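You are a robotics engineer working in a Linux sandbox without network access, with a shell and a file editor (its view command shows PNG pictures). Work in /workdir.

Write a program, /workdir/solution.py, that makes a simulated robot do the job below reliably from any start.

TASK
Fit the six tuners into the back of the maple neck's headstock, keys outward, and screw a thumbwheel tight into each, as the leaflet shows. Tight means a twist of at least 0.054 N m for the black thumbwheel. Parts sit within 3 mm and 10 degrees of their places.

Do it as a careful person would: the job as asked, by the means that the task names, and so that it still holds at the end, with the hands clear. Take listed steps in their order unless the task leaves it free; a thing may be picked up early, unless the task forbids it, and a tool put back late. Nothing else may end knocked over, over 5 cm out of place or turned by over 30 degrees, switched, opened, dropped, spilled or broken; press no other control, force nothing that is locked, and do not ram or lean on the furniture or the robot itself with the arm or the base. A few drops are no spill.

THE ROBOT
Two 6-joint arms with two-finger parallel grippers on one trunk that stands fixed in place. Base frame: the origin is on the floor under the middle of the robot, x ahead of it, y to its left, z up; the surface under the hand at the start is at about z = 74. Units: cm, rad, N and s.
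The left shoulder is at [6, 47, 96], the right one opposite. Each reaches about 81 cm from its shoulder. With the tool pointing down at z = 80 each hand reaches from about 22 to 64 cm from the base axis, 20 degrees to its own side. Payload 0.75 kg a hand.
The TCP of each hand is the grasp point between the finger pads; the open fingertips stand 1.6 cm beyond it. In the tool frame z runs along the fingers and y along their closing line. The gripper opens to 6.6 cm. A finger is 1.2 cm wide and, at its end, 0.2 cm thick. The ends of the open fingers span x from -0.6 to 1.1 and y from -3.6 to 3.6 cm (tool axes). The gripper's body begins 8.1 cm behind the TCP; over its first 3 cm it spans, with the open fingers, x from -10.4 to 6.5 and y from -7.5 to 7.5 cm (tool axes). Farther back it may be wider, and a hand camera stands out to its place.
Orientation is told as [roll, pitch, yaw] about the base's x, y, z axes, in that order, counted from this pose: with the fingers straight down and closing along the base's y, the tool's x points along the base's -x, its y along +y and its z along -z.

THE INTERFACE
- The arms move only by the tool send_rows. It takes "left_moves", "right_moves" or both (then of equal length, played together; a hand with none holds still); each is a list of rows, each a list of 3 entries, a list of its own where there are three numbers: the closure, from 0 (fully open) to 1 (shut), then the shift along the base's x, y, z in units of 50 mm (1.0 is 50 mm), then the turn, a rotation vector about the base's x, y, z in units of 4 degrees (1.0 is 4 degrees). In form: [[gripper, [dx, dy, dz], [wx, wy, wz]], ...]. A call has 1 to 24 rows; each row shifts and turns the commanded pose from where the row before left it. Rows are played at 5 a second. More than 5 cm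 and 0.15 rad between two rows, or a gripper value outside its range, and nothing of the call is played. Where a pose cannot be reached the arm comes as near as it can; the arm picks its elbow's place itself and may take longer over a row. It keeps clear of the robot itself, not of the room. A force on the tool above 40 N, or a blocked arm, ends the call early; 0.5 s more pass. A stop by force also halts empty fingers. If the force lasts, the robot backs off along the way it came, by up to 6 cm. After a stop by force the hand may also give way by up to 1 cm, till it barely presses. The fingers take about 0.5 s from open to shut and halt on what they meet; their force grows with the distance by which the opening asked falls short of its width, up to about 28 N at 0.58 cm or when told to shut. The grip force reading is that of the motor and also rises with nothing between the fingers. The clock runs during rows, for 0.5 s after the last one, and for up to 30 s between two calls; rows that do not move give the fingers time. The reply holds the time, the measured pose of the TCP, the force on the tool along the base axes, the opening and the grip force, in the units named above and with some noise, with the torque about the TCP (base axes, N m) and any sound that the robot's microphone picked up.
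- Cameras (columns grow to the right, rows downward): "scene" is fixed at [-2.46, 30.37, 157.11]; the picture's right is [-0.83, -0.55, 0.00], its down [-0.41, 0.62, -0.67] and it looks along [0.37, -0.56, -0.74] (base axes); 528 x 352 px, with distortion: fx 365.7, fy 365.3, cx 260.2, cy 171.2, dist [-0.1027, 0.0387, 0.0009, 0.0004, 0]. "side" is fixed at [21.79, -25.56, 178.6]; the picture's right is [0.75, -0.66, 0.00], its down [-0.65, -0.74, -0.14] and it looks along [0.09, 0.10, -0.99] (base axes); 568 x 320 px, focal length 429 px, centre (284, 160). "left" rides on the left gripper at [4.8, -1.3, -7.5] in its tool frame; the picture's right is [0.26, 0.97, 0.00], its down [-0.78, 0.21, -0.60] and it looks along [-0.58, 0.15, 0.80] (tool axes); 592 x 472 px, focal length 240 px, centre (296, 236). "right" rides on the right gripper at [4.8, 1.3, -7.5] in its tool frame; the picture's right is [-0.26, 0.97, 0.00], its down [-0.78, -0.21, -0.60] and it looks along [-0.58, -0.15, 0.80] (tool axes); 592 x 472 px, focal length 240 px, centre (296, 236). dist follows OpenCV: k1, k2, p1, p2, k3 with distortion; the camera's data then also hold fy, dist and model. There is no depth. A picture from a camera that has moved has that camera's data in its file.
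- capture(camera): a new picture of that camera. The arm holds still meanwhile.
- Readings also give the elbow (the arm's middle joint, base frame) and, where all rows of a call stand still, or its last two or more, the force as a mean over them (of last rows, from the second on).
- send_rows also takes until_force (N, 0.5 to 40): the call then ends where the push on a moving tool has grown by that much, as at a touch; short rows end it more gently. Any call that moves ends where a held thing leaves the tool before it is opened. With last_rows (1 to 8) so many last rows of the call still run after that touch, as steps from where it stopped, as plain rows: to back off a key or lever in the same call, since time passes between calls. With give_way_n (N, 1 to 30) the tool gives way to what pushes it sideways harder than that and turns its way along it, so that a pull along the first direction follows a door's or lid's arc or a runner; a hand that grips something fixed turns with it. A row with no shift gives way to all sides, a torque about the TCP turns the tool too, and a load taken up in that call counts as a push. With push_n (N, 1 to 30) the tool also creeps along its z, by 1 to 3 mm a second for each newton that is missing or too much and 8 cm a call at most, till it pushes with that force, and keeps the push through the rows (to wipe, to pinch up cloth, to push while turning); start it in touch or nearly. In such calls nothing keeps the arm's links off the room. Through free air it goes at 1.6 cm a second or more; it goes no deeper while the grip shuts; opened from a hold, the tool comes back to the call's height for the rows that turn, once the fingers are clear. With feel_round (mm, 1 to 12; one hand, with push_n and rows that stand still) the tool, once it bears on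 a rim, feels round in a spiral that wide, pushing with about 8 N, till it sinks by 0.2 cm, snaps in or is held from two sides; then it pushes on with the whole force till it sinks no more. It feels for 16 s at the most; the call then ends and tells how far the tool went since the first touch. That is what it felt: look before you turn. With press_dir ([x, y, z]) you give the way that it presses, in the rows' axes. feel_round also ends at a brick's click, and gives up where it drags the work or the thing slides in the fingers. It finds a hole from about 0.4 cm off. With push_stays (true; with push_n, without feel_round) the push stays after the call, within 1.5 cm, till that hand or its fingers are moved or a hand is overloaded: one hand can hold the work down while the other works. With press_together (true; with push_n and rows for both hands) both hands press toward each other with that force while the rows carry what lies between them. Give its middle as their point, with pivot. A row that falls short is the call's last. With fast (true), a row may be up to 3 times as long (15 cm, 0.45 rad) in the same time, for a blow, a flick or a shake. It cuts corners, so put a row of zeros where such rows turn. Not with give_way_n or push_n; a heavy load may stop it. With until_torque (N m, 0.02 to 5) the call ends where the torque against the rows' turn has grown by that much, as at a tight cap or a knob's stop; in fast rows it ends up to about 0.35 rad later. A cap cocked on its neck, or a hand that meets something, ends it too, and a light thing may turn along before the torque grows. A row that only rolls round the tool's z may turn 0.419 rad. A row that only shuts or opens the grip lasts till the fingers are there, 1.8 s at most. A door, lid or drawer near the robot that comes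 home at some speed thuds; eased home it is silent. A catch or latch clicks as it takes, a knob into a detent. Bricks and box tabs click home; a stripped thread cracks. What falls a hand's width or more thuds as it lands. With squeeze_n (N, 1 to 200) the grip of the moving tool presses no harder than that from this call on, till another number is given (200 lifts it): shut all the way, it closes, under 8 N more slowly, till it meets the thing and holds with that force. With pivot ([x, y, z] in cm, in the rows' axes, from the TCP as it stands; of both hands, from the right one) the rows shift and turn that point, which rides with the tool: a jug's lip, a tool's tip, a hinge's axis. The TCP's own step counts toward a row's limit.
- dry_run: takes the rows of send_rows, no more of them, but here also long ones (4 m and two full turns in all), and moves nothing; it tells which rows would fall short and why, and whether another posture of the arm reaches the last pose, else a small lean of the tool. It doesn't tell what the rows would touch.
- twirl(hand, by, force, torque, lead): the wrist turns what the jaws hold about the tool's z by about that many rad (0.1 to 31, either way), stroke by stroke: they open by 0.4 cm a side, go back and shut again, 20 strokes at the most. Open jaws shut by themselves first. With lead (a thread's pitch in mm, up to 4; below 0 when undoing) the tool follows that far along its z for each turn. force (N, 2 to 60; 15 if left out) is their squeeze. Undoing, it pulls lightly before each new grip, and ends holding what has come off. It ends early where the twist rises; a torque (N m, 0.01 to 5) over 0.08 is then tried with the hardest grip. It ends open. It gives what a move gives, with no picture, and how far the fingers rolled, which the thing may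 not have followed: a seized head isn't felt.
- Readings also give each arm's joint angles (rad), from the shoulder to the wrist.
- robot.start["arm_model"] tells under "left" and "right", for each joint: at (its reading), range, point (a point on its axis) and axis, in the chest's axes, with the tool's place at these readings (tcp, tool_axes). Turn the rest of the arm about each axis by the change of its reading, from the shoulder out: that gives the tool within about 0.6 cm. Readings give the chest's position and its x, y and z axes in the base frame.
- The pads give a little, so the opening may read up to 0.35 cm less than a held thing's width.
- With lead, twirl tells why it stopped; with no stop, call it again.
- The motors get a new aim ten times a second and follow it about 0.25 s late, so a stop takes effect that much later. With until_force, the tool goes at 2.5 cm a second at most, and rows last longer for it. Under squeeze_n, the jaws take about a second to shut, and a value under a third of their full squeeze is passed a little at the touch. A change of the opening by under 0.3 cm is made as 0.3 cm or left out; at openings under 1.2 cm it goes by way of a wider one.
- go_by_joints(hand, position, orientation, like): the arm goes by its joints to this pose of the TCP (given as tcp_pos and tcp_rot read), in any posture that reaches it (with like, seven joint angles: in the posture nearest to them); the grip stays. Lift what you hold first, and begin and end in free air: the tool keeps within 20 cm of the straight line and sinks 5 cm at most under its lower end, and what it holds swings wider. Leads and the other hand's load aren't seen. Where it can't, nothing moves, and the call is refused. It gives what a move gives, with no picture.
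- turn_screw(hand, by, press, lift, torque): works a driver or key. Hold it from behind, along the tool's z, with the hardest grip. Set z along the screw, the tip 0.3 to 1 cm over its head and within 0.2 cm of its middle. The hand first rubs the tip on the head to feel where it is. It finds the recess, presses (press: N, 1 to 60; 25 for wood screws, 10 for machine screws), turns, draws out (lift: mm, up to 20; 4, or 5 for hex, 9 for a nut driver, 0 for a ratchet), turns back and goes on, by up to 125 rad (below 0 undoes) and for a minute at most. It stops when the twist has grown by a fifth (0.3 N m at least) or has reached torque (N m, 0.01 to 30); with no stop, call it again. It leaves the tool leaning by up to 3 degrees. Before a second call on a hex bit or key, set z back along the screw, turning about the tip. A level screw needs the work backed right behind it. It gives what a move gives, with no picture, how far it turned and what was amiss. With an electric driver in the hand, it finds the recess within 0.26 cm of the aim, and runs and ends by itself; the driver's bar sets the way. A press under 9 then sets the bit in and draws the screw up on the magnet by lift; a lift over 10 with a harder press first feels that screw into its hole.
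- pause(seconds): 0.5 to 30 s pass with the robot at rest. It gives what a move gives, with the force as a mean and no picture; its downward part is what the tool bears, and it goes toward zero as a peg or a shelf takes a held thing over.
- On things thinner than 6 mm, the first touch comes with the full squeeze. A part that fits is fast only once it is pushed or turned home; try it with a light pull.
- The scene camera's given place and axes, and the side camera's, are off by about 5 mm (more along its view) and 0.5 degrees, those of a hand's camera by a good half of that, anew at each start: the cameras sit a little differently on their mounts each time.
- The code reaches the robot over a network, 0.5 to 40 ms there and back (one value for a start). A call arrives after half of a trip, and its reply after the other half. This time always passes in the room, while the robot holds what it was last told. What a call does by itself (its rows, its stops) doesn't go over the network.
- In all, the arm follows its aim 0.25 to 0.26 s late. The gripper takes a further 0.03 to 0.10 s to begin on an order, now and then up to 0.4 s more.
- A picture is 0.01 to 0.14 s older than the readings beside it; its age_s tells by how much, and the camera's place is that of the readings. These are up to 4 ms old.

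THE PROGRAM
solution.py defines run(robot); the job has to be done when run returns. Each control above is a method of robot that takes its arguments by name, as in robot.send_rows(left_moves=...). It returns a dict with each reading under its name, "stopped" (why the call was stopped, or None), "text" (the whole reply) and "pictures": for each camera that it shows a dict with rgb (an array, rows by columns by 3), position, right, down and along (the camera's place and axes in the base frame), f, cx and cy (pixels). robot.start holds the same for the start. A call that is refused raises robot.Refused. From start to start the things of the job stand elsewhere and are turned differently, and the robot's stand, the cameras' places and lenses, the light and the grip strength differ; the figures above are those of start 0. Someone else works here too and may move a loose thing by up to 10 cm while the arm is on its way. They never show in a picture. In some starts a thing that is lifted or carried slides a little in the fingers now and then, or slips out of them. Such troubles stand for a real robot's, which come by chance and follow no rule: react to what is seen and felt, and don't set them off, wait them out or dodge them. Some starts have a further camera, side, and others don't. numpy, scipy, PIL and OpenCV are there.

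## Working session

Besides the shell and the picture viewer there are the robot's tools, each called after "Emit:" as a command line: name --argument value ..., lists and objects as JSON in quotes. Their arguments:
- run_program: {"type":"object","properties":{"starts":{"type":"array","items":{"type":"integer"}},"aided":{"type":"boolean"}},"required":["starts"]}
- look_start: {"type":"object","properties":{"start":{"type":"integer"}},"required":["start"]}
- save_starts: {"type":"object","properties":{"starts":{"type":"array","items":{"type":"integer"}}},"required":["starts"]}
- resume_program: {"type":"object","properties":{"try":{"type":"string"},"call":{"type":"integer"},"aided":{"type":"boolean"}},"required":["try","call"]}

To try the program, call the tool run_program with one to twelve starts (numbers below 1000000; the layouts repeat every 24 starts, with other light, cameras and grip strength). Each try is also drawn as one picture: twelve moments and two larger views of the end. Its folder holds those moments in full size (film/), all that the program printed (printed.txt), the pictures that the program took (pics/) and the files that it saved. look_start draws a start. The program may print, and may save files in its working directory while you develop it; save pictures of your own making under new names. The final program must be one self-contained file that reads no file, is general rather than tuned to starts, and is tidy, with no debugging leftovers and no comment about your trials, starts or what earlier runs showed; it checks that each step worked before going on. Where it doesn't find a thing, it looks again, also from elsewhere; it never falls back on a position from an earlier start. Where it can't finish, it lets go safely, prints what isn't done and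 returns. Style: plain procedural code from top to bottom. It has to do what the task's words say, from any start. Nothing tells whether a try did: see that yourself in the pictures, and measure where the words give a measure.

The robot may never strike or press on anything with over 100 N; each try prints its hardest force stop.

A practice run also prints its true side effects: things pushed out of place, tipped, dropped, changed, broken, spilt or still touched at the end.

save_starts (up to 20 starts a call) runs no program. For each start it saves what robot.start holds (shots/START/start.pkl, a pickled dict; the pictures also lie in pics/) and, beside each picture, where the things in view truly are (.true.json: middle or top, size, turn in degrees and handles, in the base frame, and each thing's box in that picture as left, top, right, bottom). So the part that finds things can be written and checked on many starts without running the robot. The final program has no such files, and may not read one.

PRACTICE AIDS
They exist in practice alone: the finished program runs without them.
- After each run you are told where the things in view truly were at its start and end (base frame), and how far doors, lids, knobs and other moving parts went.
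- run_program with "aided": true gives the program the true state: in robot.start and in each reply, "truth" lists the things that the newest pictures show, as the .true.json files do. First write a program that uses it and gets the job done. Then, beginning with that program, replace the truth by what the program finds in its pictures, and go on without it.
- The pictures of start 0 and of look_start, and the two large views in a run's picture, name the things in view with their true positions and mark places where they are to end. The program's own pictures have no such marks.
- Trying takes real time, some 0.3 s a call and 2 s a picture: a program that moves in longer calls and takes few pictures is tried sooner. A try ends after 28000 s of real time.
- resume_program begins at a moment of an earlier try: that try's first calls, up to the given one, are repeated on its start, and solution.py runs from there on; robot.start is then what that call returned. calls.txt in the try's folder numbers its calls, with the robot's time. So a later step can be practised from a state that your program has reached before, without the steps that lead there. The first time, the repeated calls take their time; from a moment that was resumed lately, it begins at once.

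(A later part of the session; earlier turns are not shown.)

```bash
cd /workdir; cat src/a_head.py src/b_arm.py
```

```text
"""Fit six tuners into a guitar headstock and screw a thumbwheel tight into each.

The right arm does the work, leaning its hand where the headstock lies beyond its
upright reach. Everything is found with the right hand's camera. Lengths are in cm.
"""
from types import SimpleNamespace

import cv2
import numpy as np
from scipy import ndimage
from scipy.optimize import least_squares
from scipy.spatial.transform import Rotation

UP = np.array([0.0, 0.0, 1.0])
TOOL_DOWN = np.diag([-1.0, 1.0, -1.0])

# The arm: links, joint limits, and the lever from each joint to the fingertips.
ELBOW_OFFSET, UPPER_ARM, FOREARM, HAND = 5.955, 30.0, 30.0, 19.97
REACH = 60.2
JOINT_MIN = np.array([-2.9, -1.7, 0.1, -2.95, -1.75, -2.95])
JOINT_MAX = np.array([2.9, 1.22, 3.0, 2.95, 2.1, 2.95])
JOINT_LEVER = np.array([60, 60, 35, 12, 21, 3])

# The hand. Its poses are those of the pinch point, just inside the fingertips.
PINCH = np.array([0.3, 0.0, 1.2])
FULL_OPENING = 6.6
# Sections of a finger in the tool frame: z, least x, greatest x, thickness.
FINGER = np.array([[1.62, -0.19, 0.79, 0.4], [-0.9, -1.12, 1.3, 1.46], [-3.2, -2.0, 1.95, 2.0],
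                   [-4.4, -2.45, 3.0, 2.1], [-6.2, -2.8, 3.0, 2.1]])
# Grids of x, y and z that outline the rest: rail, camera (twice), rear bracket (twice) and motor.
HAND_BODY = (((-2.3, 2.5), np.linspace(-7.5, 7.5, 7), (-8.1,)), ((5.7,), (0.3, 2.3), (-7.4,)),
             ((6.5,), (0.3, 2.3), (-8.5,)), ((-10.4,), (-3, -1, 1, 3), (-9.8,)),
             ((-12,), (-3, -1, 1, 3), (-12.3,)), ((-4, 3.3), (-3, 0, 3), (-10.5, -14, -18)))

# The headstock, in its own frame: x across, y toward the tip, z up from its back.
TABLE_Z = 74.0
FACE_Z = TABLE_Z + 4.6
POST_HOLES = np.array([[2.7 * side, 4.0 * k, 0] for side in (1, -1) for k in (-1, 0, 1)])
PIN_HOLES = POST_HOLES + np.outer(np.sign(POST_HOLES[:, 0]), [0.8, 0, 0]) + [0, 1.05, 0]
ALL_HOLES = np.vstack([POST_HOLES, PIN_HOLES])
HOLE_RADII = np.repeat([0.493, 0.17], 6)
WALL_Y = -56
# Boxes in the same frame, as middle, half size and the level of the top: the table, the headstock,
# the neck, its cradle's board and two pairs of cheeks, the leaflet, the next bench's tools and the wall.
FIXTURES = (((0, 0), (99, 99), TABLE_Z), ((0, 0.8), (4.4, 8.8), FACE_Z), ((0, -33), (2.7, 25), FACE_Z + 0.3),
            ((0, -24), (4.4, 33), TABLE_Z + 1), ((0, -16.7), (4, 1.8), TABLE_Z + 3.8),
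            ((0, -53), (4.5, 3), TABLE_Z + 3.8), ((34, 0), (20, 60), 105), ((0, 39), (60, 20), FACE_Z + 1.5),
            ((0, WALL_Y - 20), (99, 20), 200))
STAND_X, STAND_Z = 19, 84.5

# The blocks that the parts come in: half length and width, and the level of the top.
BLOCKS = (((8.25, 4), TABLE_Z + 3.2), ((6.6, 4), TABLE_Z + 1.6))
KINDS = ["treble", "bass", "wheel"]
COUNTS = {"treble": 3, "bass": 3, "wheel": 6}
# The leaflet's order, far side first; on each side the hole farthest from the arm comes first.
ORDER = (2, 1, 0, 5, 4, 3)

# Heights of a thumbwheel's middle over its tuner's seat: the stem entered, and screwed home.
WHEEL_ENTERED, WHEEL_HOME = 1.7, 1.4
# Its thread is three turns long; fingers that turn on past the stop slip at over twice the twist asked for.
NEAR_STOP, PAST_STOP = 2.4, 3.7

# Choosing grips: the most lean in degrees, how much wider than a part the fingers open.
MOST_LEAN = 67
TAKE_GAP, RELEASE_GAP, STROKE_GAP = 1.2, 0.7, 1.1
# A grip across the gear box's corner would turn a tuner that hangs free in a hole.
CORNER_WIDTH = 2.38
STOPOVER_COST = 3
PUSH_LENGTH = 5
PRESS_SLANT, STROKE_PRESS = 0.25, 1.6
# Where to aim at a hole, try after try: outward and sideways from its middle.
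AIMS = ((0, 0), (-0.15, 0), (-0.25, -0.12), (0, 0.15))
MOST_SETBACKS = 14
SQUEEZE = {"treble": 200, "bass": 200, "wheel": 18}

# Views of one place, as swing from the arm's own heading, lean and distance.
CALIBRATION_VIEWS = ((0, 0, 13), (-40, 20, 13), (-42, 45, 14), (0, 45, 14), (45, 45, 14), (40, 15, 14), (0, 25, 20))
CLOSE_VIEWS = ((42, 25, 13), (0, -5, 13), (-42, 25, 13))


# ---------------------------------------------------------------- geometry

def turn(vector):
    return cv2.Rodrigues(np.asarray(vector, float))[0]


def turn_vector(rot):
    return Rotation.from_matrix(rot).as_rotvec()


def angle_between(rot, other):
    return np.linalg.norm(turn_vector(rot @ other.T))


def about_y(angle):
    return turn([0, angle, 0])


def about_z(angle):
    return turn([0, 0, angle])


def unit(vectors):
    return vectors / np.linalg.norm(vectors, axis=-1, keepdims=True)


def leaning(heading, lean, flipped=False):
    """Tool axes that lean toward a heading (degrees), the camera underneath unless flipped."""
    rot = about_z(np.radians(heading)) @ about_y(-np.radians(lean)) @ TOOL_DOWN
    return rot @ about_z(np.pi) if flipped else rot


def finger_sections(opening):
    """The corners of both fingers, section by section, about the pinch point."""
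    return np.array([[[[x, side * (opening / 2 + y), z] for x, y in ((a, 0), (a, thick), (b, thick), (b, 0))]
                      for z, a, b, thick in FINGER] for side in (-1, 1)]) - PINCH


def hand_points():
    """Points on the shut hand about the pinch point, and which way along y each goes as it opens."""
    sections = finger_sections(0)
    rings = [sections[:, k] + share * (sections[:, k + 1] - sections[:, k])
             for k, count in enumerate((6, 3, 1, 1)) for share in np.arange(count) / count]
    fingers = np.concatenate(rings, 1)
    body = np.array([[x, y, z] for xs, ys, zs in HAND_BODY for x in xs for y in ys for z in zs]) - PINCH
    return np.vstack([*fingers, body]), np.repeat([-1, 1, 0], [fingers.shape[1]] * 2 + [len(body)])


HAND_POINTS, HAND_SIDES = hand_points()


# ---------------------------------------------------------------- the arm

def forward(arm, q):
    """The pinch point, the tool axes and the Jacobian at these joint angles."""
    rot, point = np.eye(3), arm.shoulder
    axes, points = [], []
    links = ([0, 0, 0], [ELBOW_OFFSET, 0, UPPER_ARM], [0, 0, FOREARM], [0, 0, 0], [0, 0, HAND], PINCH)
    for angle, axis, link in zip(q, (2, 1, 1, 2, 1, 2), links):
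        axes.append(rot[:, axis])
        points.append(point)
        rot = rot @ (about_z(angle) if axis == 2 else about_y(angle))
        point = point + rot @ link
    return point, rot, np.vstack([np.cross(axes, point - np.array(points)).T, np.transpose(axes)])


def inverse(arm, point, rot, roll=0.0):
    """The joint angles for one pose or many, and the distance from shoulder to wrist.

    The elbow is up; of the wrist's two ways, it takes that with the forearm's roll nearer the given one.
    """
    wrist = point - rot @ (PINCH + HAND * UP) - arm.shoulder
    span, upper = np.linalg.norm(wrist, axis=-1), np.hypot(ELBOW_OFFSET, UPPER_ARM)
    crook = np.arctan2(ELBOW_OFFSET, UPPER_ARM)
    bend = np.arccos(np.clip((span ** 2 - upper ** 2 - FOREARM ** 2) / (2 * upper * FOREARM), -1, 1))
    rise = np.arctan2(FOREARM * np.sin(bend), upper + FOREARM * np.cos(bend))
    swing, pitch = np.arctan2(wrist[..., 1], wrist[..., 0]), np.arccos(wrist[..., 2] / span) - rise + bend
    forearm = Rotation.from_euler("ZY", np.stack([swing, pitch], -1).reshape(-1, 2)).as_matrix()
    m = np.swapaxes(forearm.reshape(rot.shape), -1, -2) @ rot
    way = np.where(m[..., 0, 2] * np.cos(roll) + m[..., 1, 2] * np.sin(roll) < 0, -1, 1)
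    q = [swing, pitch - bend - crook, bend + crook, np.arctan2(way * m[..., 1, 2], way * m[..., 0, 2]),
         way * np.arccos(np.clip(m[..., 2, 2], -1, 1)), np.arctan2(way * m[..., 2, 1], -way * m[..., 2, 0])]
    return np.stack(q, -1), span


def joint_path(arm, poses, roll):
    """The joint readings at which the hand truly has these poses, one after the other."""
    path = []
    for point, rot in poses:
        q = inverse(arm, point, rot, roll)[0]
        path.append(q - arm.joint_error)
        roll = q[3]
    return path


def room(arm, point, rot):
    """Roughly how many cm a pose lies within the arm's reach and its joints' limits, and off a straight wrist."""
    q, span = inverse(arm, point, rot)
    spare = np.minimum(q - arm.joint_error - JOINT_MIN, JOINT_MAX - q + arm.joint_error) * [20, 15, 20, 10, 10, 10]
    return np.min([REACH - span, spare.min(-1), 12 * (np.abs(q[..., 4]) - 0.08)], axis=0)


def note_reading(arm, reading):
    rot = Rotation.from_euler("xyz", reading["right_tcp_rot"]).as_matrix() @ TOOL_DOWN
    arm.reading = reading
    arm.q = inverse(arm, reading["right_tcp_pos"] + rot @ PINCH, rot, reading["right_joint angles"][4])[0]
    arm.point, arm.rot, arm.jacobian = forward(arm, arm.q + arm.joint_error)
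    arm.opening = reading["right_gripper_width"]


def tcp_pose(arm, q):
    point, rot, _ = forward(arm, q)
    return point - rot @ PINCH, rot


def softness(q):
    """Where each joint's aim lies from the joint at rest, and how far from there it starts to follow."""
    out = ELBOW_OFFSET * np.cos(q[1]) + UPPER_ARM * np.sin(q[1]) + FOREARM * np.sin(q[1] + q[2])
    return np.array([0, 2 - 0.56 * out, -6, 0, -1.5, 0]) / 1000, np.array([2.2, 5 + 0.32 * out, 3, 2, 2.5, 2.5]) / 1000


def go_by_joints(arm, q):
    """Go to nearby joint angles. This sets the commanded pose afresh, which rows only ever shift."""
    aim = q + softness(q)[0]
    position, rot = tcp_pose(arm, aim)
    orientation = Rotation.from_matrix(rot @ TOOL_DOWN).as_euler("xyz")
    try:
        reading = arm.robot.go_by_joints(hand="right", position=position.tolist(), orientation=orientation.tolist(),
                                         like=np.insert(aim, 2, 0).tolist())
    except arm.robot.Refused:
        return False
    note_reading(arm, reading)
    arm.aim, arm.way, arm.doubt = aim, np.zeros(6), 0
    return True


def play(arm, aims, opening=None, **options):
    """Send joint aims as rows, with one opening or one for each. False if the robot stopped."""
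    if opening is None:
        opening = arm.asked_opening
    position, rot = tcp_pose(arm, arm.aim)
    rows = []
    for aim, width in zip(aims, np.broadcast_to(opening, len(aims))):
        next_position, next_rot = tcp_pose(arm, aim)
        shift, spin = next_position - position, turn_vector(next_rot @ rot.T)
        count = int(max(np.linalg.norm(shift) / 4.9, np.linalg.norm(spin) / 0.147)) + 1
        row = [float(1 - width / FULL_OPENING), (shift / count / 5).tolist(),
               (spin / count / np.radians(4)).tolist()]
        rows += [row] * count
        position, rot = next_position, next_rot
    arm.asked_opening = width
    for first in range(0, len(rows), 24):
        try:
            note_reading(arm, arm.robot.send_rows(right_moves=rows[first:first + 24], **options))
        except arm.robot.Refused:
            arm.doubt = 1
            return False
        arm.doubt += 0.025
        if arm.reading["stopped"] or "commanded pose" in arm.reading["text"]:
            arm.aim, arm.way, arm.doubt = arm.q + softness(arm.q)[0], np.zeros(6), 1
            return False
    arm.aim = inverse(arm, position + rot @ PINCH, rot, arm.q[3])[0]
    if np.linalg.norm(tcp_pose(arm, arm.q)[0] - position) > 4:
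        arm.doubt = 1
        return False
    return True


def led(arm, path):
    """Aims that take up each joint's friction, lead it along a path, and then ease the shoulder."""
    aims, last, lead = [], arm.q, arm.aim - arm.q
    for q in path:
        sag, slack = softness(q)
        moving = np.clip(np.abs(q - last) / 0.002, 0, 1)
        arm.way = np.where(moving > 0.5, np.sign(q - last), arm.way)
        before, lead = lead, lead + moving * (sag + slack * np.sign(q - last) - lead)
        aims += [last + lead] * int(abs(lead[1] - before[1]) > 0.01 > abs(q[1] - last[1]) / 4) + [q + lead]
        last = q
    eased = aims[-1].copy()
    eased[1] = last[1] + sag[1]
    return aims + [aims[-1], eased]


def straight(arm, point, rot, step):
    spin = turn_vector(rot @ arm.rot.T)
    count = int(max(np.linalg.norm(point - arm.point) / step, np.linalg.norm(spin) / 0.12)) + 1
    return joint_path(arm, [(arm.point + share * (point - arm.point), turn(share * spin) @ arm.rot)
                            for share in np.arange(1, count + 1) / count], arm.q[3])


def glide(arm, point, rot=None, step=0.5):
    """A short straight move."""
    return play(arm, led(arm, straight(arm, point, arm.rot if rot is None else rot, step)))


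def travel(arm, point, rot, opening=None):
    """Go to a pose by way of the free air above the parts. False if the arm didn't get there."""
    floor = FACE_Z + (3.8 if arm.held is None else 7)
    if arm.doubt >= 1:
        if arm.point[2] < floor - 0.5:
            glide(arm, np.r_[arm.point[:2], floor + 0.5], step=1.5)
        go_by_joints(arm, arm.q)
    begin, end = (np.r_[p[:2], max(p[2], floor)] for p in (arm.point, point))
    path = straight(arm, begin, arm.rot, 1.5) if begin[2] > arm.point[2] else []
    kept = len(path)
    descent = joint_path(arm, [(p, rot) for p in np.linspace(point, end, int(np.ceil((end - point)[2] / 1.5)) + 1)], 0)
    first, last = path[-1] if path else arm.q, descent[-1]
    count = int(np.max(np.abs(last - first) / [0.07, 0.08, 0.14, 0.2, 0.13, 0.2])) + 2
    crossing = first[4] * last[4] < 0
    for share in np.arange(1, count + 1) / count:
        q = first + share * (last - first)
        here, axes, _ = forward(arm, q + arm.joint_error)
        dip = max(floor - here[2], FACE_Z + 3 - here[2] - (HAND_POINTS @ axes[2]).min(), 0)
        q = q - [0, dip / 45 * (share < 1), 0, 0, 0, 0]
        if not crossing or q[4] * np.sign(first[4]) > 0.08:
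            path.append(q)
        elif q[4] * np.sign(last[4]) > 0.08 or share == 1:
            if (path and not play(arm, led(arm, path))) or not go_by_joints(arm, q):
                return False
            path, kept, crossing = [q], 0, False
    aims = led(arm, path + descent[-2::-1])
    openings = [arm.asked_opening if k <= kept or opening is None else opening for k in range(len(aims))]
    return play(arm, aims, openings) and np.linalg.norm(point - arm.point) < 1.5


def nudge(arm, point, rot):
    """A fine step. The shoulder has the most friction, so it rests where the others can do the work."""
    weight = np.array([1, 1, 1, 3, 3, 3])
    jacobian = arm.jacobian * weight[:, None] * [1, 0, 1, 1, 1, 1]
    error = np.r_[point - arm.point, turn_vector(rot @ arm.rot.T)] * weight
    step = np.linalg.solve(jacobian.T @ jacobian + 0.3 * np.eye(6), jacobian.T @ error)
    if np.linalg.norm(error - jacobian @ step) > 0.08:
        return glide(arm, point, rot)
    sag, slack = softness(arm.q)
    way = np.sign(step) * (np.abs(step) * JOINT_LEVER > 0.02)
    lead = arm.aim - arm.q + slack * (way - arm.way) * np.abs(way) * 0.75
    lead[1] = arm.aim[1] - arm.q[1]
    arm.way = np.where(way == 0, arm.way, way)
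    return play(arm, [arm.q + lead + 0.9 * step * np.abs(way)] * 2)


def settle(arm, point, rot, across=0.08, upright=0.15):
    """Nudge until the hand is within these distances of a place. False if the robot stopped."""
    for _ in range(8):
        error = point - arm.point
        if np.linalg.norm(error[:2]) < across and abs(error[2]) < upright:
            break
        if not nudge(arm, point, rot):
            return False
    return True


def move_to(arm, point, rot, across=0.08, upright=0.15):
    """Glide to a pose and settle there. False if something is in the way."""
    return (glide(arm, point, rot) and np.linalg.norm(point - arm.point) < 1
            and settle(arm, point, rot, across, upright) and np.linalg.norm(point - arm.point) < 0.35 + upright)


def rise(arm, height):
    return glide(arm, arm.point + height * UP, step=0.7)


def ease(arm):
    """Stop pressing, so that the hand stays where it is when it opens."""
    arm.way = np.zeros(6)
    return play(arm, [arm.q + softness(arm.q)[0]] * 2)


def relax(arm):
    """The same where the robot itself has moved the commanded pose."""
    return go_by_joints(arm, arm.q) or ease(arm)


def grip(arm, opening, **options):
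    return play(arm, [arm.aim] * 2, opening, **options)


def take_arm(robot):
    """Park the left hand out of the way and take charge of the right arm."""
    start = robot.start
    shoulder = np.add(start["arm_model"]["right"]["point"][1], np.round(start["chest position"], 1))
    arm = SimpleNamespace(robot=robot, shoulder=shoulder, joint_error=np.zeros(6), way=np.zeros(6),
                          asked_opening=FULL_OPENING, doubt=1, held=None, wall=-np.inf)
    note_reading(arm, start)
    arm.aim = arm.q
    picture = start["pictures"]["right"]
    axes = Rotation.from_matrix(np.transpose([picture["right"], picture["down"], picture["along"]])).as_matrix()
    arm.mount = arm.given_mount = ((picture["position"] - arm.point) @ arm.rot, arm.rot.T @ axes)
    shift = (np.array([28, 30, 108]) - start["left_tcp_pos"]) / 5
    count = int(np.linalg.norm(shift) / 0.9) + 1
    robot.send_rows(left_moves=[[0, (shift / count).tolist(), [0, 0, 0]]] * count)
    return arm
```

```bash
cd /workdir; cat src/h_work.py
```

```text
# ---------------------------------------------------------------- handling parts

def held_part(arm):
    rot = arm.rot @ arm.held.rot.T
    return new_part(arm.held.kind, arm.point - rot @ arm.held.point, rot)


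def check_hold(arm, view):
    """Look how the part really sits between the fingers. False if it isn't there."""
    if abs(arm.opening - arm.held.width) > 0.35:
        return False
    part, fits = held_part(arm), []
    slips = [(x, z, pivot) for x in (-0.4, 0, 0.4) for z in (0, 0.4) for pivot in (-0.3, 0, 0.3)]
    for x, z, pivot in [(0, 0, 0)] + slips:
        swing = turn(pivot * arm.rot[:, 1])
        point = arm.point + arm.rot @ [x, 0, z] + swing @ (part.point - arm.point)
        guess = new_part(part.kind, point, swing @ part.rot)
        fits.append(fit_part(guess, [view], (0.25, 0.08, 0.25, 0.05, 0.15, 0.08), arm.rot))
        fits[-1].score -= 0.4 * np.linalg.norm([x, z, pivot])
        if fits[0].score > 0.75:
            break
    best = max(fits, key=lambda fit: fit.score)
    if best.score > 0.4:
        # One picture tells little about depth, so a small shift along the line of sight is left out.
        sight = unit(view.point - view.position)
        shift = sight * np.clip((hand_at(best, arm.held)[0] - view.point) @ sight, -0.3, 0.3)
        arm.held.point, arm.held.rot = (view.point + shift - best.point) @ best.rot, best.rot.T @ view.rot
    return True


def still_there(part, view):
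    return fit_part(part, [view], (0.1, 0.1, 0.1, 0.05, 0.05, 0.05)).score > 0.3


def take(arm, bench, part, pose, hold):
    """Pick up a part, standing in a pose, with a grip. False if that didn't work."""
    point, rot = hand_at(pose, hold)
    if not travel(arm, point + 3 * UP, rot, hold.width + TAKE_GAP) or not still_there(pose, snap(arm)):
        return False
    if not (move_to(arm, point + 1.2 * UP, rot, 0.1, 0.4) and move_to(arm, point, rot)):
        rise(arm, 2)
        return False
    grip(arm, 0, squeeze_n=SQUEEZE[part.kind])
    if abs(arm.opening - hold.width) > 0.3:
        grip(arm, hold.width + TAKE_GAP)
        rise(arm, 2)
        return False
    slip = (arm.point - point) @ rot * [1, 0, 1]
    arm.held = SimpleNamespace(kind=part.kind, point=hold.point + hold.rot @ slip, rot=hold.rot, width=hold.width)
    height = 3.3 if part.sunk and part.kind != "wheel" else 1.5
    rise(arm, height)
    if arm.point[2] < point[2] + height - 1 and abs(arm.opening - hold.width) < 0.35:
        let_go(arm)
        return False
    bench.loose = [other for other in bench.loose if other is not part]
    if part.sunk and part.kind != "wheel" and part.rot[2, 2] > 0.995 and abs(part.point[2] - BLOCKS[0][1]) < 0.25:
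        bench.berths.append(new_part(part.kind, part.point, about_z(turn_vector(part.rot)[2]), sunk=True))
    return True


def let_go(arm):
    relax(arm)
    grip(arm, arm.held.width + RELEASE_GAP)
    arm.held = None
    rise(arm, 2)


def heights_over(target):
    """The heights at which a part pauses on its way down: a tuner's post enters first, then its bushing."""
    return (3.3, 2.95, 1.25) if target.sunk and target.kind != "wheel" else (1.4, 0.85)


def free_place(arm, bench):
    """The held part as it is, on a free patch of the mat."""
    part = held_part(arm)
    lowest = min((np.vstack(PIECES[part.kind]) @ part.rot[2]).min(),
                 arm.point[2] - part.point[2] + (HAND_POINTS @ arm.rot[2]).min() - 0.2)
    places = [new_part(part.kind, spot - lowest * UP, about_z(yaw) @ part.rot)
              for spot in free_spots(bench, obstacles(bench)) for yaw in np.radians(np.arange(0, 360, 30))]
    return max(places, key=lambda place: min(room(arm, *hand_at(place, arm.held)), 3))


def berths_for(bench, kind):
    return [berth for berth in bench.berths if berth.kind == kind]


def carry(arm, bench, goals, target):
    """Bring the held part over a target, or over another if it has shifted too much in the fingers.

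    Returns the pose that it is over, or None if the part is lost.
    """
    prisms = obstacles(bench)

    def cost():
        return min(hold_costs(arm, prisms, [target], [arm.held], RELEASE_GAP)[0, 0], 99)

    bearable = 1.5 * min(cost(), 40) + 5
    for _ in range(4):
        view, planned = snap(arm), hand_at(target, arm.held)[1]
        if not check_hold(arm, view):
            return None
        if not target.sunk and angle_between(hand_at(target, arm.held)[1], planned) < 0.2:
            target.rot = planned @ arm.held.rot.T
        if cost() > bearable:
            choices = (choose(arm, bench, arm.held.kind, prisms, [arm.held], np.zeros(1), some)
                       for some in (goals, berths_for(bench, arm.held.kind)) if some)
            target = next((choice[1] for choice in choices if choice), None) or free_place(arm, bench)
            bearable = 1.5 * cost() + 5
        point, rot = hand_at(target, arm.held)
        point = point + heights_over(target)[0] * UP
        if np.linalg.norm(point - arm.point) < 1 and angle_between(rot, arm.rot) < 0.15:
            break
        travel(arm, point, rot)
    if target.kind == "wheel" and target.sunk:
        tuner = fit_part(bench.tuners[target.hole], [view], (0.2, 0.2, 0.05, 0.01, 0.01, 0.03))
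        if tuner.score > 0.45:
            target.point = np.r_[tuner.point[:2], target.point[2]]
    return target


def pressing_way(arm):
    """Down and a little inward, since the soft arm yields outward."""
    return unit(about_z(np.radians(bearing(arm, arm.point))) @ [-PRESS_SLANT, 0, -1])


def press_down(arm, rows, **options):
    play(arm, [arm.aim] * rows, press_dir=pressing_way(arm).tolist(), **options)
    relax(arm)


def insert(arm, seat, aim):
    """Lower the held part into its seat; a tuner feels for the hole. False if it hasn't so much as entered."""
    point, rot = hand_at(seat, arm.held)
    point, heights = point + about_z(np.radians(bearing(arm, point))) @ [*aim, 0], heights_over(seat)
    if not move_to(arm, point + heights[1] * UP, rot, 0.06, 0.2):
        return False
    if seat.kind == "wheel":
        glide(arm, point - 0.5 * UP, rot)
        return np.linalg.norm((arm.point - point)[:2]) < 0.5 and -0.4 < (arm.point - point)[2] < 0.17
    move_to(arm, point + heights[2] * UP, rot, 0.08, 0.25)
    for twist in (0, 0, 0.07, -0.07):
        off = arm.point - point
        if not 0.2 < off[2] < 2 or np.linalg.norm(off[:2]) > 0.8 or abs(arm.opening - arm.held.width) > 0.2:
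            break
        if twist and off[2] < 0.6:
            glide(arm, *hand_at(new_part(seat.kind, seat.point - 0.4 * UP, about_z(twist) @ seat.rot), arm.held))
        else:
            press_down(arm, 10, push_n=3, feel_round=2.5)
    off = arm.point - point
    return np.linalg.norm(off[:2]) < 0.7 and -0.4 < off[2] < 1.5


def lay_down(arm, bench, place):
    point, rot = hand_at(place, arm.held)
    if np.linalg.norm(point - arm.point) > 3:
        travel(arm, point + 1.4 * UP, rot)
    if move_to(arm, point + 0.6 * UP, rot, 0.3, 0.3):
        glide(arm, point - 0.2 * UP, rot, 0.3)
    part = held_part(arm)
    part.score = 1
    bench.loose.append(part)
    let_go(arm)


def pick_part(arm, bench, goals):
    """The loose part to take toward one of the goals: one on the headstock, or else the easiest."""
    options = []
    for part in bench.loose:
        in_berth = part.sunk and goals[0].hole is None
        plan = part.kind == goals[0].kind and not in_berth and plan_take(arm, bench, part, goals)
        if plan:
            options.append((plan[3] + 20 * (part.point[2] < FACE_Z - 0.3) + 100 * max(0.72 - belief(part), 0), part))
    return min(options, key=lambda option: option[0])[1] if options else None


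def next_move(arm, bench, hole):
    """The part to take for a hole, or None, and the goals to take it toward.

    A tuner that can't get to its hole from where it lies goes by way of a hole in its block.
    """
    if bench.tuners[hole]:
        choices = [wheel_seats(bench, hole)]
    else:
        seats = [tuner_seat(bench, other) for other in ORDER if other // 3 == hole // 3 and not bench.tuners[other]]
        choices = [seats[:1], berths_for(bench, seats[0].kind), seats[1:]]
    for goals in filter(None, choices):
        part = pick_part(arm, bench, goals)
        if part:
            return part, goals
    return max((part for part in bench.loose if part.kind == choices[0][0].kind), key=belief, default=None), choices[0]


def put_in(arm, bench, goals, target):
    """Set the held part in at a target, or lay it down there, and see what has come of it."""
    for aim in AIMS:
        over = carry(arm, bench, goals, target)
        if over is None:
            arm.held = None
            survey(arm, bench)
            break
        target = over
        if not target.sunk:
            return lay_down(arm, bench, target)
        if insert(arm, target, aim):
            let_go(arm)
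            break
        rise(arm, max(target.point[2] + heights_over(target)[0] - held_part(arm).point[2], 0.5))
    else:
        lay_down(arm, bench, free_place(arm, bench))
    if target.hole is not None:
        review(arm, bench, target.hole)
    elif over:
        bench.berths = [berth for berth in bench.berths if berth is not target]
        inspect(arm, bench, target)


def push_clear(arm, bench, part):
    push = plan_push(arm, bench, part)
    if push:
        start, way, rot = push
        ready = travel(arm, start + 3 * UP, rot, 0) and move_to(arm, start, rot, 0.15, 0.2)
        if ready and glide(arm, start + way, rot, 0.3):
            part.point = part.point + 0.85 * way
        rise(arm, 3)


def bring(arm, bench, hole):
    """Take the next part for a hole one step on its way."""
    known, goals = next_move(arm, bench, hole)
    part = known and inspect(arm, bench, known)
    if part is None:
        if known is None or belief(known) > 0.75:
            survey(arm, bench)
    elif goals[0].hole is not None and is_seated(goals[0], part):
        review(arm, bench, goals[0].hole)
    elif part.kind == known.kind:
        plan = plan_take(arm, bench, part, goals)
        if plan and take(arm, bench, part, *plan[:2]):
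            put_in(arm, bench, goals, plan[2])
        elif not part.sunk and (not plan or bench.setbacks % 4 == 3):
            push_clear(arm, bench, part)


def press_home(arm, bench, tuner):
    """Press on a tuner's dome with the lower edge of the shut fingertips."""
    rots = np.array([leaning(heading, lean) for heading in range(-30, 91, 10) for lean in range(0, 66, 5)])
    points = tuner.point + tuner.rot @ [0, 0, 1.4] - rots @ (np.array([FINGER[0, 2], 0, FINGER[0, 0]]) - PINCH)
    best = pose_costs(arm, obstacles(bench, tuner), points, rots, np.zeros(len(rots))).argmin()
    point, rot = points[best], rots[best]
    if travel(arm, point + 2 * UP, rot, 0) and move_to(arm, point + 0.4 * UP, rot, 0.15, 0.2):
        press_down(arm, 15, push_n=4)
    rise(arm, 2)


def twist_home(arm, bench, tuner, seat):
    """Push a tuner round in its hole, toward where its pin drops in."""
    push = plan_twist(arm, bench, tuner, seat)
    if push:
        points, rot = push
        if travel(arm, points[0] + 2 * UP, rot, 0) and all(move_to(arm, point, rot, 0.1, 0.2) for point in points):
            glide(arm, points[-3], rot)
        rise(arm, 2)


def clear_hole(arm, bench, hole, part):
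    """Deal with a part that hangs askew in a hole or lies over it: take it anew, help it home, or push it off."""
    seat = tuner_seat(bench, hole)
    hangs, twist = part.kind == seat.kind and part.rot[2, 2] > 0.9, turn_vector(seat.rot @ part.rot.T)[2]
    plan = part.kind == seat.kind and plan_take(arm, bench, part, [seat])
    if plan and not (hangs and (bench.setbacks % 3 != 1 or plan[1].width == CORNER_WIDTH)):
        if take(arm, bench, part, *plan[:2]):
            return put_in(arm, bench, [seat], plan[2])
    elif hangs and abs(twist) > (0.2 if bench.setbacks % 2 else 0.08):
        twist_home(arm, bench, part, seat)
    elif hangs:
        press_home(arm, bench, part)
    else:
        push_clear(arm, bench, part)
    review(arm, bench, hole)


# ---------------------------------------------------------------- screwing

def turning_pose(middle, hold, heading):
    return hand_at(new_part("wheel", middle, about_z(np.radians(heading + 180))), hold)


def plan_strokes(arm, bench, hole):
    """The grip that gives the longest stroke for the least lean, and the headings that the stroke runs through."""
    middle = tuner_seat(bench, hole).point + WHEEL_HOME * UP
    headings = bearing(arm, middle) + np.arange(90, -91, -5)
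    poses = [new_part("wheel", middle, about_z(np.radians(heading + 180))) for heading in headings]
    holds = [hold for hold in GRIPS["wheel"] if hold.rot[0, 0] > 0.3 and hold.width > 1]
    costs = hold_costs(arm, obstacles(bench, bench.tuners[hole], bench.wheels[hole]), poses, holds, STROKE_GAP)
    options = []
    for hold, column in zip(holds, costs.T):
        for first in range(len(headings)):
            for last in range(first + 2, min(first + 27, len(headings))):
                worth = (last - first) / (2 + column[first:last + 1].max()) / (1.3 - hold.rot[0, 2])
                options.append((worth, hold, headings[first:last + 1]))
    worth, hold, headings = max(options, key=lambda option: option[0])
    return (hold, headings) if worth > 0 else None


def stroke(arm, middle, hold, headings):
    """Turn a thumbwheel clockwise once through the headings, and swing back over it.

    The hand presses meanwhile, which keeps the tuner's pin in its hole.
    Returns by how many turns the fingers went round with it, 0 if they didn't get hold of it.
    """
    point, rot = turning_pose(middle, hold, headings[0])
    if arm.doubt >= 1 or np.linalg.norm(point - arm.point) > 3:
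        travel(arm, point + 1.2 * UP, rot, hold.width + STROKE_GAP)
    turned = 0
    if settle(arm, point + 1.2 * UP, rot, 0.25, 0.5) and move_to(arm, point, rot, 0.15, 0.22):
        grip(arm, 0, squeeze_n=SQUEEZE["wheel"])
        if abs(arm.opening - hold.width) < 0.15 and arm.point[2] > point[2] - 0.4:
            before, pressed = arm.rot, middle + STROKE_PRESS * pressing_way(arm)
            poses = [turning_pose(pressed, hold, heading) for heading in np.r_[headings[0], headings]]
            if play(arm, led(arm, joint_path(arm, poses, arm.q[3]))) and abs(arm.opening - hold.width) < 0.15:
                turned = -turn_vector(arm.rot @ before.T)[2] / (2 * np.pi)
            ease(arm)
        grip(arm, hold.width + STROKE_GAP)
        if not turned:
            move_to(arm, middle + arm.rot @ hold.rot.T @ hold.point, arm.rot, 0.2, 0.3)
    if turned:
        back = [(0.6, headings[-1])] + [(1.2, heading) for heading in np.r_[headings[:0:-2], headings[0]]]
        poses = [turning_pose(middle + lift * UP, hold, heading) for lift, heading in back]
        play(arm, led(arm, joint_path(arm, poses, arm.q[3])))
    else:
        rise(arm, 2)
    return turned


def tighten(arm, bench, hole):
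    """Screw a thumbwheel to near its stop or, from there, on past it; and see that it has gone down."""
    if bench.turns[hole] == 0:
        bench.entered[hole] = bench.wheels[hole].point[2]
    plan = plan_strokes(arm, bench, hole)
    middle = np.r_[bench.tuners[hole].point[:2], FACE_Z + WHEEL_HOME + 0.1]
    goal = NEAR_STOP if bench.turns[hole] < NEAR_STOP else PAST_STOP
    while plan and bench.turns[hole] < goal:
        turned = stroke(arm, middle, *plan)
        if turned < 0.01:
            break
        bench.turns[hole] += turned
    review(arm, bench, hole)
    down = max(bench.entered[hole] - 0.1, FACE_Z + WHEEL_HOME + 0.08)
    if bench.turns[hole] >= PAST_STOP and bench.wheels[hole].point[2] > down:
        bench.turns[hole] = 0


# ---------------------------------------------------------------- the job

def new_bench(head):
    """What is known of the work. Berths are the holes in the block that tuners have come out of."""
    return SimpleNamespace(head=head, blocks=[], loose=[], berths=[], tuners=[None] * 6, wheels=[None] * 6,
                           turns=[0] * 6, entered=[0] * 6, surveys=0, setbacks=0, luck=np.random.default_rng(0))


def open_holes(bench):
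    """The holes that lack a tuner, then those that lack a tight thumbwheel, in the leaflet's order."""
    return ([hole for hole in ORDER if bench.tuners[hole] is None]
            + [hole for hole in ORDER if bench.turns[hole] < PAST_STOP])


def next_step(arm, bench):
    hole = open_holes(bench)[0]
    seat = tuner_seat(bench, hole)
    in_the_way = [part for part in bench.loose if overlap(part, seat) and part.point[2] > FACE_Z - 0.5]
    if bench.wheels[hole]:
        tighten(arm, bench, hole)
    elif in_the_way and not bench.tuners[hole]:
        clear_hole(arm, bench, hole, in_the_way[0])
    else:
        bring(arm, bench, hole)
    if not open_holes(bench):
        for hole in ORDER:
            review(arm, bench, hole)


def work(arm, bench):
    """Go on step by step till all is done, or many steps in a row have brought nothing."""
    best = 0
    while open_holes(bench) and bench.setbacks < MOST_SETBACKS:
        next_step(arm, bench)
        progress = len(fitted_parts(bench)) + sum(bench.turns)
        bench.setbacks = 0 if progress > best else bench.setbacks + 1
        best = max(best, progress)


def report(bench):
    for hole in ORDER:
        place = f"{('far', 'near')[hole // 3]} side, hole {hole % 3 + 1} from the nut"
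        if bench.tuners[hole] is None:
            print(f"Not done: no tuner in the {place}.")
        elif bench.turns[hole] < PAST_STOP:
            print(f"Not done: no tight thumbwheel in the {place}.")


def run(robot):
    arm = take_arm(robot)
    home = arm.point, arm.rot
    head = find_headstock(arm)
    if head is None:
        print("Not done: the headstock was not found.")
    else:
        bench = new_bench(head)
        survey(arm, bench)
        work(arm, bench)
        report(bench)
    travel(arm, *home, FULL_OPENING)
```

```bash
cd /workdir; cat src/g_look.py src/z_dev.py src/x3.py src/x14.py; cat t42.py; cat t83.py
```

```text
# ---------------------------------------------------------------- looking about

def find_headstock(arm):
    """Search the bench for the headstock, and calibrate the arm on it. None if it isn't seen."""
    for x, y in [(x, y) for y in (-8, -22, 4, -36) for x in (52, 63, 42)]:
        view = look_at(arm, np.array([x, y, FACE_Z]), 20)
        if arm.mount is arm.given_mount:
            calibrate_mount(arm, [view])
            place_view(arm, view)
        sighting = camera_over_headstock(view)
        if sighting is None:
            continue
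        middle = np.r_[(view.position - view.axes @ sighting[1].T @ sighting[0])[:2], FACE_Z]
        views = [view] + [look_at(arm, middle, distance, swing, lean) for swing, lean, distance in CALIBRATION_VIEWS]
        sightings = [(view, sighting) for view, sighting in zip(views, map(camera_over_headstock, views)) if sighting]
        if len(sightings) > 3:
            return calibrate(arm, sightings)
    return None


def survey(arm, bench):
    """Look over the mat for the blocks and the loose parts; from the second time on, also from other sides."""
    swing, columns = (0, 25, -25)[bench.surveys % 3], (4, -10, -25)[bench.surveys == 0:]
    bench.surveys += 1
    views = [look_at(arm, np.r_[bench.head.point[:2] + [x, y], TABLE_Z], 27, swing, 8)
             for k, y in enumerate((14, 4, -6, -17, -29, -42)) for x in columns[::(-1) ** k]]
    bench.blocks, bench.loose = find_blocks(views, bench.head), []
    note_parts(views, bench)


def look_round(arm, target):
    """Close views of a place from three sides, the nearest side first."""
    order = 1 if (arm.point - target) @ about_z(np.radians(bearing(arm, target)))[:, 1] + arm.q[3] < 0 else -1
    return [look_at(arm, target, distance, swing, lean) for swing, lean, distance in CLOSE_VIEWS[::order]]


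def inspect(arm, bench, part):
    """Look closely at a loose part and its neighbours. Returns it as now seen, or None if it is gone."""
    spot = middle_of(part)
    views, kinds = look_round(arm, spot), ["wheel"] if part.kind == "wheel" else ["treble", "bass"]
    seen = identify(views, spot, guesses_on(level_under(bench, spot, 0.2), kinds))
    others = [other for other in bench.loose if other is not part]
    for other in others:
        if sum(sees(view, middle_of(other)[None])[0] for view in views) > 1:
            again = fit_part(other, views)
            if belief(again) > 0.75:
                other.point, other.rot = again.point, again.rot
    if belief(seen) < 0.66:
        bench.loose = others
        return None
    seen = fit_part(seen, views)
    bench.loose = [other for other in others if not overlap(other, seen)] + [seen]
    note_parts(views, bench)
    return seen


def track_neck(bench, views):
    """Follow the neck, which may slide along its cradle, by its holes or by the tuners in it."""
    seats = [tuner_seat(bench, hole) for hole in range(6) if bench.tuners[hole]]

    def refit(slide, some):
        return [fit_part(new_part(seat.kind, seat.point + slide * bench.head.rot[:, 1], seat.rot, True), views)
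                for seat in some]

    if seats:
        slide = 0
        if np.median([tuner.score for tuner in refit(0, seats)]) < 0.5:
            slide = max(np.arange(-2, 2.1, 0.4), key=lambda slide: sum(tuner.score for tuner in refit(slide, seats)))
        shifts = [tuner.point - seat.point for tuner, seat in zip(refit(slide, seats), seats) if tuner.score > 0.45]
    else:
        shifts = [view.position - bench.head.rot @ sighting[0] - bench.head.point
                  for view, sighting in zip(views, map(camera_over_headstock, views)) if sighting]
    shift = np.median(shifts, axis=0) * [1, 1, 0] if shifts else np.zeros(3)
    if np.linalg.norm(shift) > 0.12:
        for thing in [bench.head] + fitted_parts(bench):
            thing.point = thing.point + shift


def is_seated(seat, tuner):
    off, askew = tuner.point - seat.point, np.degrees(turn_vector(tuner.rot @ seat.rot.T))
    return (tuner.score > 0.42 and np.linalg.norm(off[:2]) < 0.45 and abs(off[2]) < 0.2
            and np.linalg.norm(askew[:2]) < 6 and abs(askew[2]) < 9)


def is_empty(seat, views):
    """Whether a view shows the whole rim of a seat's hole."""
    circles = [circle_through(on_level(view, rim, FACE_Z)) for view in views for rim in hole_rims(view)]
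    return any(np.linalg.norm(circle - [*seat.point[:2], HOLE_RADII[0]]) < 0.35 for circle in circles)


def wheel_on(tuner, views):
    """The thumbwheel that stands in a tuner, or None."""
    guesses = [new_part("wheel", tuner.point + height * UP, np.eye(3), True) for height in (1.4, 1.7, 2.0)]
    wheel = max((fit_part(guess, views, (0.15, 0.15, 0.3, 0.05, 0.05, 0.05)) for guess in guesses), key=belief)
    off = wheel.point - tuner.point
    return wheel if wheel.score > 0.6 and np.linalg.norm(off[:2]) < 0.25 and 1.2 < off[2] < 2.05 else None


def review(arm, bench, hole):
    """Look closely at a hole of the headstock, and note what is in it and what lies about."""
    views = look_round(arm, bench.head.point + bench.head.rot @ POST_HOLES[hole] * 0.7 + UP)
    track_neck(bench, views)
    seat = tuner_seat(bench, hole)
    tuner = fit_part(seat, views)
    wheel = wheel_on(tuner, views) if bench.tuners[hole] or any(bench.entered) else None
    if not is_seated(seat, tuner) or (wheel is None and tuner.score < 0.6):
        tuner = max(tuner, identify(views, middle_of(seat), guesses_on(FACE_Z, [seat.kind])), key=belief)
    if tuner.score > 0.6 and angle_between(tuner.rot, seat.rot) > 0.25:
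        wheel = None
    empty = wheel is None and is_empty(seat, views)
    seated = wheel is not None or (not empty and is_seated(seat, tuner))
    bench.tuners[hole], bench.wheels[hole] = tuner if seated else None, wheel
    if wheel is None:
        bench.turns[hole] = 0
    bench.loose = [part for part in bench.loose if not overlap(part, seat)]
    neighbours = [part for part in fitted_parts(bench) if np.linalg.norm((part.point - tuner.point)[:2]) < 2.5]
    if not seated and not empty and not neighbours:
        bench.loose.append(tuner)
    note_parts(views, bench)


# ---- dev
import pickle,time,base64,zlib
np.set_printoptions(precision=2,suppress=True,linewidth=200)
_print=print;OUT=open('out.txt','w')
def print(*a,**k): _print(*a,file=OUT,flush=True)
LOG=[];TAG=[''];G=SimpleNamespace(arm=None,bench=None,d=np.zeros(3),n=0)
_snap=snap;_play=play
class Proxy:
    def __init__(s,r): s.r=r;s.start=r.start;s.Refused=r.Refused;s.truth=r.start.get('truth') or []
    def __getattr__(s,k):
        f=getattr(s.r,k)
        def call(**a):
            c=f(**a);G.n+=1;s.truth=c.get('truth') or []
            if k=='capture': s.raw=c['pictures'][a['camera']]
            return c
        return call
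def state(arm): return pickle.loads(pickle.dumps({k:v for k,v in vars(arm).items() if k not in('robot','reading')}))
def bstate():
    if G.bench is None: return None
    def cl(x):
        if isinstance(x,list): return [cl(y) for y in x]
        if isinstance(x,SimpleNamespace): return SimpleNamespace(**{k:cl(v) for k,v in vars(x).items() if k!='views'})
        return x.copy() if isinstance(x,np.ndarray) else x
    return cl(G.bench)
def snap(arm):
    v=_snap(arm);d={k:x for k,x in vars(v).items() if k not in('rgb','tone','free','corners')}
    pic=dict(arm.robot.raw);pic['rgb']=cv2.imencode('.png',pic['rgb'])[1]
    LOG.append(dict(kind='pic',tag=TAG[0],view=d,pic=pic,truth=arm.robot.truth,arm=state(arm),t=arm.reading['time'],n=G.n,bench=bstate()));return v
def play(arm,aims,opening=None,**o):
    r=_play(arm,aims,opening,**o)
    x=[l for l in arm.reading['text'].split('\n') if not l.startswith(('left','right','chest','time'))]
    x=[l for l in x if not l.startswith('stops so far')]
    if x and ('push_n' not in o or 'limit' in str(x) or 'VERB' in globals()): print('!!',G.n,TAG[0],arm.reading['time'],x)
    LOG.append(dict(kind='go',tag=TAG[0],arm=state(arm),t=arm.reading['time'],n=G.n,truth=arm.robot.truth,text=x,rd={k:v for k,v in arm.reading.items() if k.startswith('right')}));return r
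def dump(): pickle.dump(LOG,open('log.pkl','wb'))
def desc(R): return f"h{np.degrees(np.arctan2(R[1,2],R[0,2])):.0f} l{np.degrees(np.arccos(-R[2,2])):.0f}{' flip' if R[2,0]>.05 else ''} s{np.degrees(np.arcsin(R[2,1])):.0f}"
def centre(p): return p.point+(p.rot@[-.4,1.45*(1 if p.kind=='treble' else -1),-.6] if p.kind!='wheel' else 0)
def tr(p):
    T=[t for t in G.arm.robot.truth if t['name'].startswith({'wheel':'black'}.get(p.kind,p.kind))]
    if not T: return ''
    t=min(T,key=lambda t:np.linalg.norm(t['centre']-centre(p)+G.d));return f" |true{np.array(t['centre'])+G.d-centre(p)} y{t['yaw']:.0f} t{t['tilt']}"
def pd(p,t=True):
    if p is None: return 'None'
    return f"{p.kind[0]}{'*' if p.sunk else ''}{p.point} y{np.degrees(np.arctan2(p.rot[1,0],p.rot[0,0])):.0f} t{np.degrees(np.arccos(np.clip(p.rot[2,2],-1,1))):.0f} s{p.score:.2f}"+(f" hole{p.hole}" if p.hole is not None else '')+(tr(p) if t else '')
def wrap(name,show,tag=True):
    if name not in globals(): return
    f=globals()[name]
    def g(*a,**k):
        old=TAG[0]
        if tag: TAG[0]=name
        t=time.process_time();r=f(*a,**k);TAG[0]=old
        s=show(r,*a)
        if s is not None: print(f"[{G.n} {G.arm.reading['time']:.0f}s c{time.process_time()-t:.0f}] {name}: {s}",flush=True)
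        return r
    globals()[name]=g
def sh_head(r,arm):
    n=[t for t in arm.robot.start.get('truth') or [] if 'neck' in t['name']]
    if n and r: G.d=np.r_[r.point[:2]-np.array(n[0]['centre'][:2])-[0,24.2],0]
    return r and f"{r.point} yaw {np.degrees(turn_vector(r.rot)[2]):.1f} d{G.d} err{arm.joint_error*1000}"
def sh_hold(r,arm,v):
    p=held_part(arm);return f"{r} open{arm.opening} at{(p.point-arm.point)@arm.rot} hold{arm.held.point} z{arm.held.rot[:,2]} {pd(p)}"
wrap('find_headstock',sh_head)
wrap('survey',lambda r,arm,b:f"{[x[[0,1,6]].round(1).tolist() for x in b.blocks]}"+''.join('\n     '+pd(p) for p in b.loose))
wrap('inspect',lambda r,arm,b,p:f"{pd(r)} n={len(b.loose)}")
wrap('take',lambda r,arm,b,p,pose,hold:f"{r} w{hold.width} {desc(hand_at(pose,hold)[1])} open{arm.opening} "+(pd(held_part(arm)) if arm.held else ''))
wrap('still_there',lambda r,p,v:(lambda s:f"{r} {s:.2f}" if s<.6 else None)(fit_part(p,[v],(0.1, 0.1, 0.1, 0.05, 0.05, 0.05)).score),False)
wrap('check_hold',sh_hold,False)
wrap('carry',lambda r,arm,*a:pd(r,False)+' '+desc(arm.rot))
wrap('press_down',lambda r,arm,*a:f"{pd(held_part(arm))}" if arm.held else f"{arm.point} f{arm.reading['right_contact_force']}")
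wrap('twist_home',lambda r,arm,b,p,t:f'{pd(p)} {desc(arm.rot)}')
wrap('plan_twist',lambda r,*a:r and f'{r[0].tolist()[0]} {r[0][-1]} {desc(r[1])}' or 'NONE')
wrap('press_home',lambda r,arm,b,p:f"{pd(p)} {desc(arm.rot)}")
wrap('move_to',lambda r,arm,p,*a:None if r else f'FAILED off{arm.point-p}',False)
wrap('lay_down',lambda r,arm,b,p:pd(b.loose[-1]))
wrap('insert',lambda r,arm,t,*a:f"{r} off{held_part(arm).point-t.point} {pd(held_part(arm))}")
wrap('plan_push',lambda r,*a:r and f'{r[0]} {r[1]} {desc(r[2])}' or 'NONE')
wrap('let_go',lambda r,*a:None)
wrap('stroke',lambda r,*a:None if r else 'FAILED')
wrap('tighten',lambda r,*a:None)
wrap('plan_strokes',lambda r,*a:r and f"l{np.degrees(np.arccos(-r[0].rot[2,2])):.0f} {r[1][[0,-1]]}" or 'NONE')
wrap('review',lambda r,arm,b,h:f"{h} head{b.head.point[:2]} true{[(np.array(t['centre'])+G.d+[0,24.2,1])[:2] for t in arm.robot.truth if 'neck' in t['name']][:1]} n={len(b.loose)} {pd(b.tuners[h])}"+(f"\n        {pd(b.wheels[h])}" if b.wheels[h] else ''))
def mark(r,arm,b,*a):
    LOG.append(dict(kind='mark',n=G.n,arm=state(arm),bench=bstate(),d=G.d));return f"MARK {''.join(str(sum(bool(x[h]) for x in(b.tuners,b.wheels,[t>=PAST_STOP for t in b.turns]))) for h in range(6))} turns{np.round(b.turns,1)}"
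wrap('next_step',mark)
def resume(robot,blob):
    e=pickle.loads(zlib.decompress(base64.b64decode(blob)));G.n=e['n'];G.d=e['d']
    arm=SimpleNamespace(robot=robot,**e['arm']);arm.reading=robot.start;note_reading(arm,robot.start);G.arm=arm;G.bench=e['bench'];return arm,e['bench']
def begin(robot):
    arm=G.arm=take_arm(robot)
    head=find_headstock(arm)
    bench=G.bench=new_bench(head)
    survey(arm,bench);print(mark(0,arm,bench),G.n);return arm,bench
MOST_SETBACKS=globals().get('MS',8)
def run(robot):
    robot=Proxy(robot)
    try:
        arm,bench=resume(robot,BLOB) if 'BLOB' in globals() else begin(robot)
        work(arm,bench)
        travel(arm,np.array([44,-38,103.]),TOOL_DOWN,FULL_OPENING)
        _print('END',mark(0,arm,bench),arm.reading['time'])
    finally: dump()
def tinfo(arm,mid):
    T=arm.robot.truth
    w=min([t for t in T if t['name'].startswith('black')],key=lambda t:np.linalg.norm(np.array(t['centre'])-mid))
    u=min([t for t in T if 'tuner' in t['name'] and 'side' in t['name']],key=lambda t:np.linalg.norm(np.array(t['centre'])-mid-[1.45*np.sign(mid[0]-G.bench.head.point[0]),0.4,-2]))
    n=[t for t in T if 'neck' in t['name']]
    f=arm.reading['right_contact_force']
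    return f"w{w['centre'][2]:.1f}/{w['tilt']}/{w['yaw']:.0f} u{u['centre'][2]:.1f}/{u['tilt']} n{n[0]['centre'][1] if n else ''} f{f[0]:.0f},{f[1]:.0f},{f[2]:.0f}"
def vstroke(arm,middle,hold,headings,depth,slant,push=0):
    point, rot = turning_pose(middle, hold, headings[0])
    if arm.doubt >= 1 or np.linalg.norm(point - arm.point) > 3:
        travel(arm, point + 1.2 * UP, rot, hold.width + STROKE_GAP)
    if not(settle(arm, point + 1.2 * UP, rot, 0.25, 0.5) and move_to(arm, point, rot, 0.15, 0.22)):
        rise(arm,2);_print('nope');return
    R=about_z(np.radians(bearing(arm,middle)))
    def off(): return ((arm.point-arm.rot@hold.rot.T@hold.point-middle)@R).round(2)
    grip(arm, 0, squeeze_n=SQUEEZE["wheel"]);s=f"d{depth} s{slant} p{push} grip{off()} {tinfo(arm,middle)}"
    down=R@[-slant,0,-1]
    poses=[turning_pose(middle+depth*down,hold,h) for h in headings[1:]]
    if push:
        play(arm,led(arm,joint_path(arm,poses,arm.q[3])),push_n=push,press_dir=unit(down).tolist())
        s+=f" | end{off()} {tinfo(arm,middle)}"
        relax(arm)
    else:
        play(arm,led(arm,joint_path(arm,poses,arm.q[3])))
        s+=f" | end{off()} {tinfo(arm,middle)}"
        if depth>1: play(arm,[arm.q+softness(arm.q)[0]]*2)
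    grip(arm, hold.width + STROKE_GAP)
    s+=f" | open{off()} {tinfo(arm,middle)}"
    back = [(0.6, headings[-1])] + [(1.2, heading) for heading in np.r_[headings[:0:-2], headings[0]]]
    poses = [turning_pose(middle + lift * UP, hold, heading) for lift, heading in back]
    play(arm, led(arm, joint_path(arm, poses, arm.q[3])))
    print('V',s.replace('  ',' '))
def run(robot):
    robot=Proxy(robot)
    try:
        arm,bench=resume(robot,BLOB)
        hole=open_holes(bench)[0]
        for rep in range(4):
            plan=plan_strokes(arm,bench,hole)
            middle=np.r_[bench.tuners[hole].point[:2], FACE_Z + WHEEL_HOME + 0.1]
            for v in VARIANTS:
                for k in range(2): vstroke(arm,middle,*plan,*v)
            review(arm,bench,hole)
            if not bench.wheels[hole]: break
    finally: dump()
VARIANTS=[(1.6,.25),(2.5,.25),(0,.25,2),(0.8,.25)]
from off import *
L=load(sys.argv[1]);a,b=int(sys.argv[2]),int(sys.argv[3]);prev=None
for e in L:
    if e['kind']=='go' and a<=e['n']<=b:
        A=mkarm(e);s=''
        if A.held is not None:
            p=held_part(A);c=p.point+(p.rot@[-.4,1.45*(1 if p.kind=='treble' else -1),-.6] if p.kind!='wheel' else 0);last=c
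            s=f"part{p.point.round(2)} r{np.degrees(turn_vector(p.rot@about_z(np.pi/2))).round(0)}"
        else: c=A.point
        t=min(e['truth'],key=lambda t:np.linalg.norm(t['centre']-c))
        print(e['n'],e['tag'][:5],s or A.point.round(2),'dq',((A.q-prev.q)*1000).round() if prev else '','lead',((A.aim-A.q-softness(A.q)[0])*1000).round(),'o',A.opening,t['centre'],t['yaw'],t['tilt']);prev=A
from off import *
import glob,os
rows=[]
for r in sorted(os.listdir('runs')):
    if r[:3] not in('031','033','037','040') or not os.path.exists(f'runs/{r}/log.pkl'): continue
    L=[e for e in load(r) if e['kind']=='go']
    R=[]
    for k in range(2,len(L)-1):
        p,a,b,c=L[k-2:k+2]
        if b['tag']!='stroke' or a['tag']!='stroke': continue
        A,B,C,P=[SimpleNamespace(**e['arm']) for e in(a,b,c,p)]
        if A.opening<2 and B.opening<2 and abs(B.q[5]-A.q[5])>.3:
            def w(e):
                T=[t for t in e['truth'] if t['name'].startswith('black')]
                return min(T,key=lambda t:np.linalg.norm(np.array(t['centre'])-A.point))
            try: ws=[w(e) for e in(p,a,b,c)]
            except: continue
            R.append([P.point[2],A.point[2],B.point[2],C.point[2]]+[x['centre'][2] for x in ws]+[x['tilt'] for x in ws]+list((B.q-A.q)*1000)+[A.point[0],A.point[1],b['n'],np.degrees(np.arccos(-A.rot[2,2]))]+list(b['rd']['right_contact_force']))
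    if not R: continue
    R=np.array(R);rows.append((r,R))
    lift=R[:,6]-R[:,7]
    print(r,len(R),'grip dz %.2f'%np.mean(R[:,1]-R[:,0]),'stroke dz %.2f+-%.2f'%(np.mean(R[:,2]-R[:,1]),np.std(R[:,2]-R[:,1])),'lift at grip %.2f'%np.mean(R[:,5]-R[:,4]),'end lift mean %.2f'%lift.mean(),'n>=.2:',(lift>.15).sum(),'n>=.3',(lift>.25).sum(),'maxtilt',R[:,8:12].max(),'fz %.1f'%R[:,-1].mean())
pickle.dump(rows,open('strokes.pkl','wb'))
```

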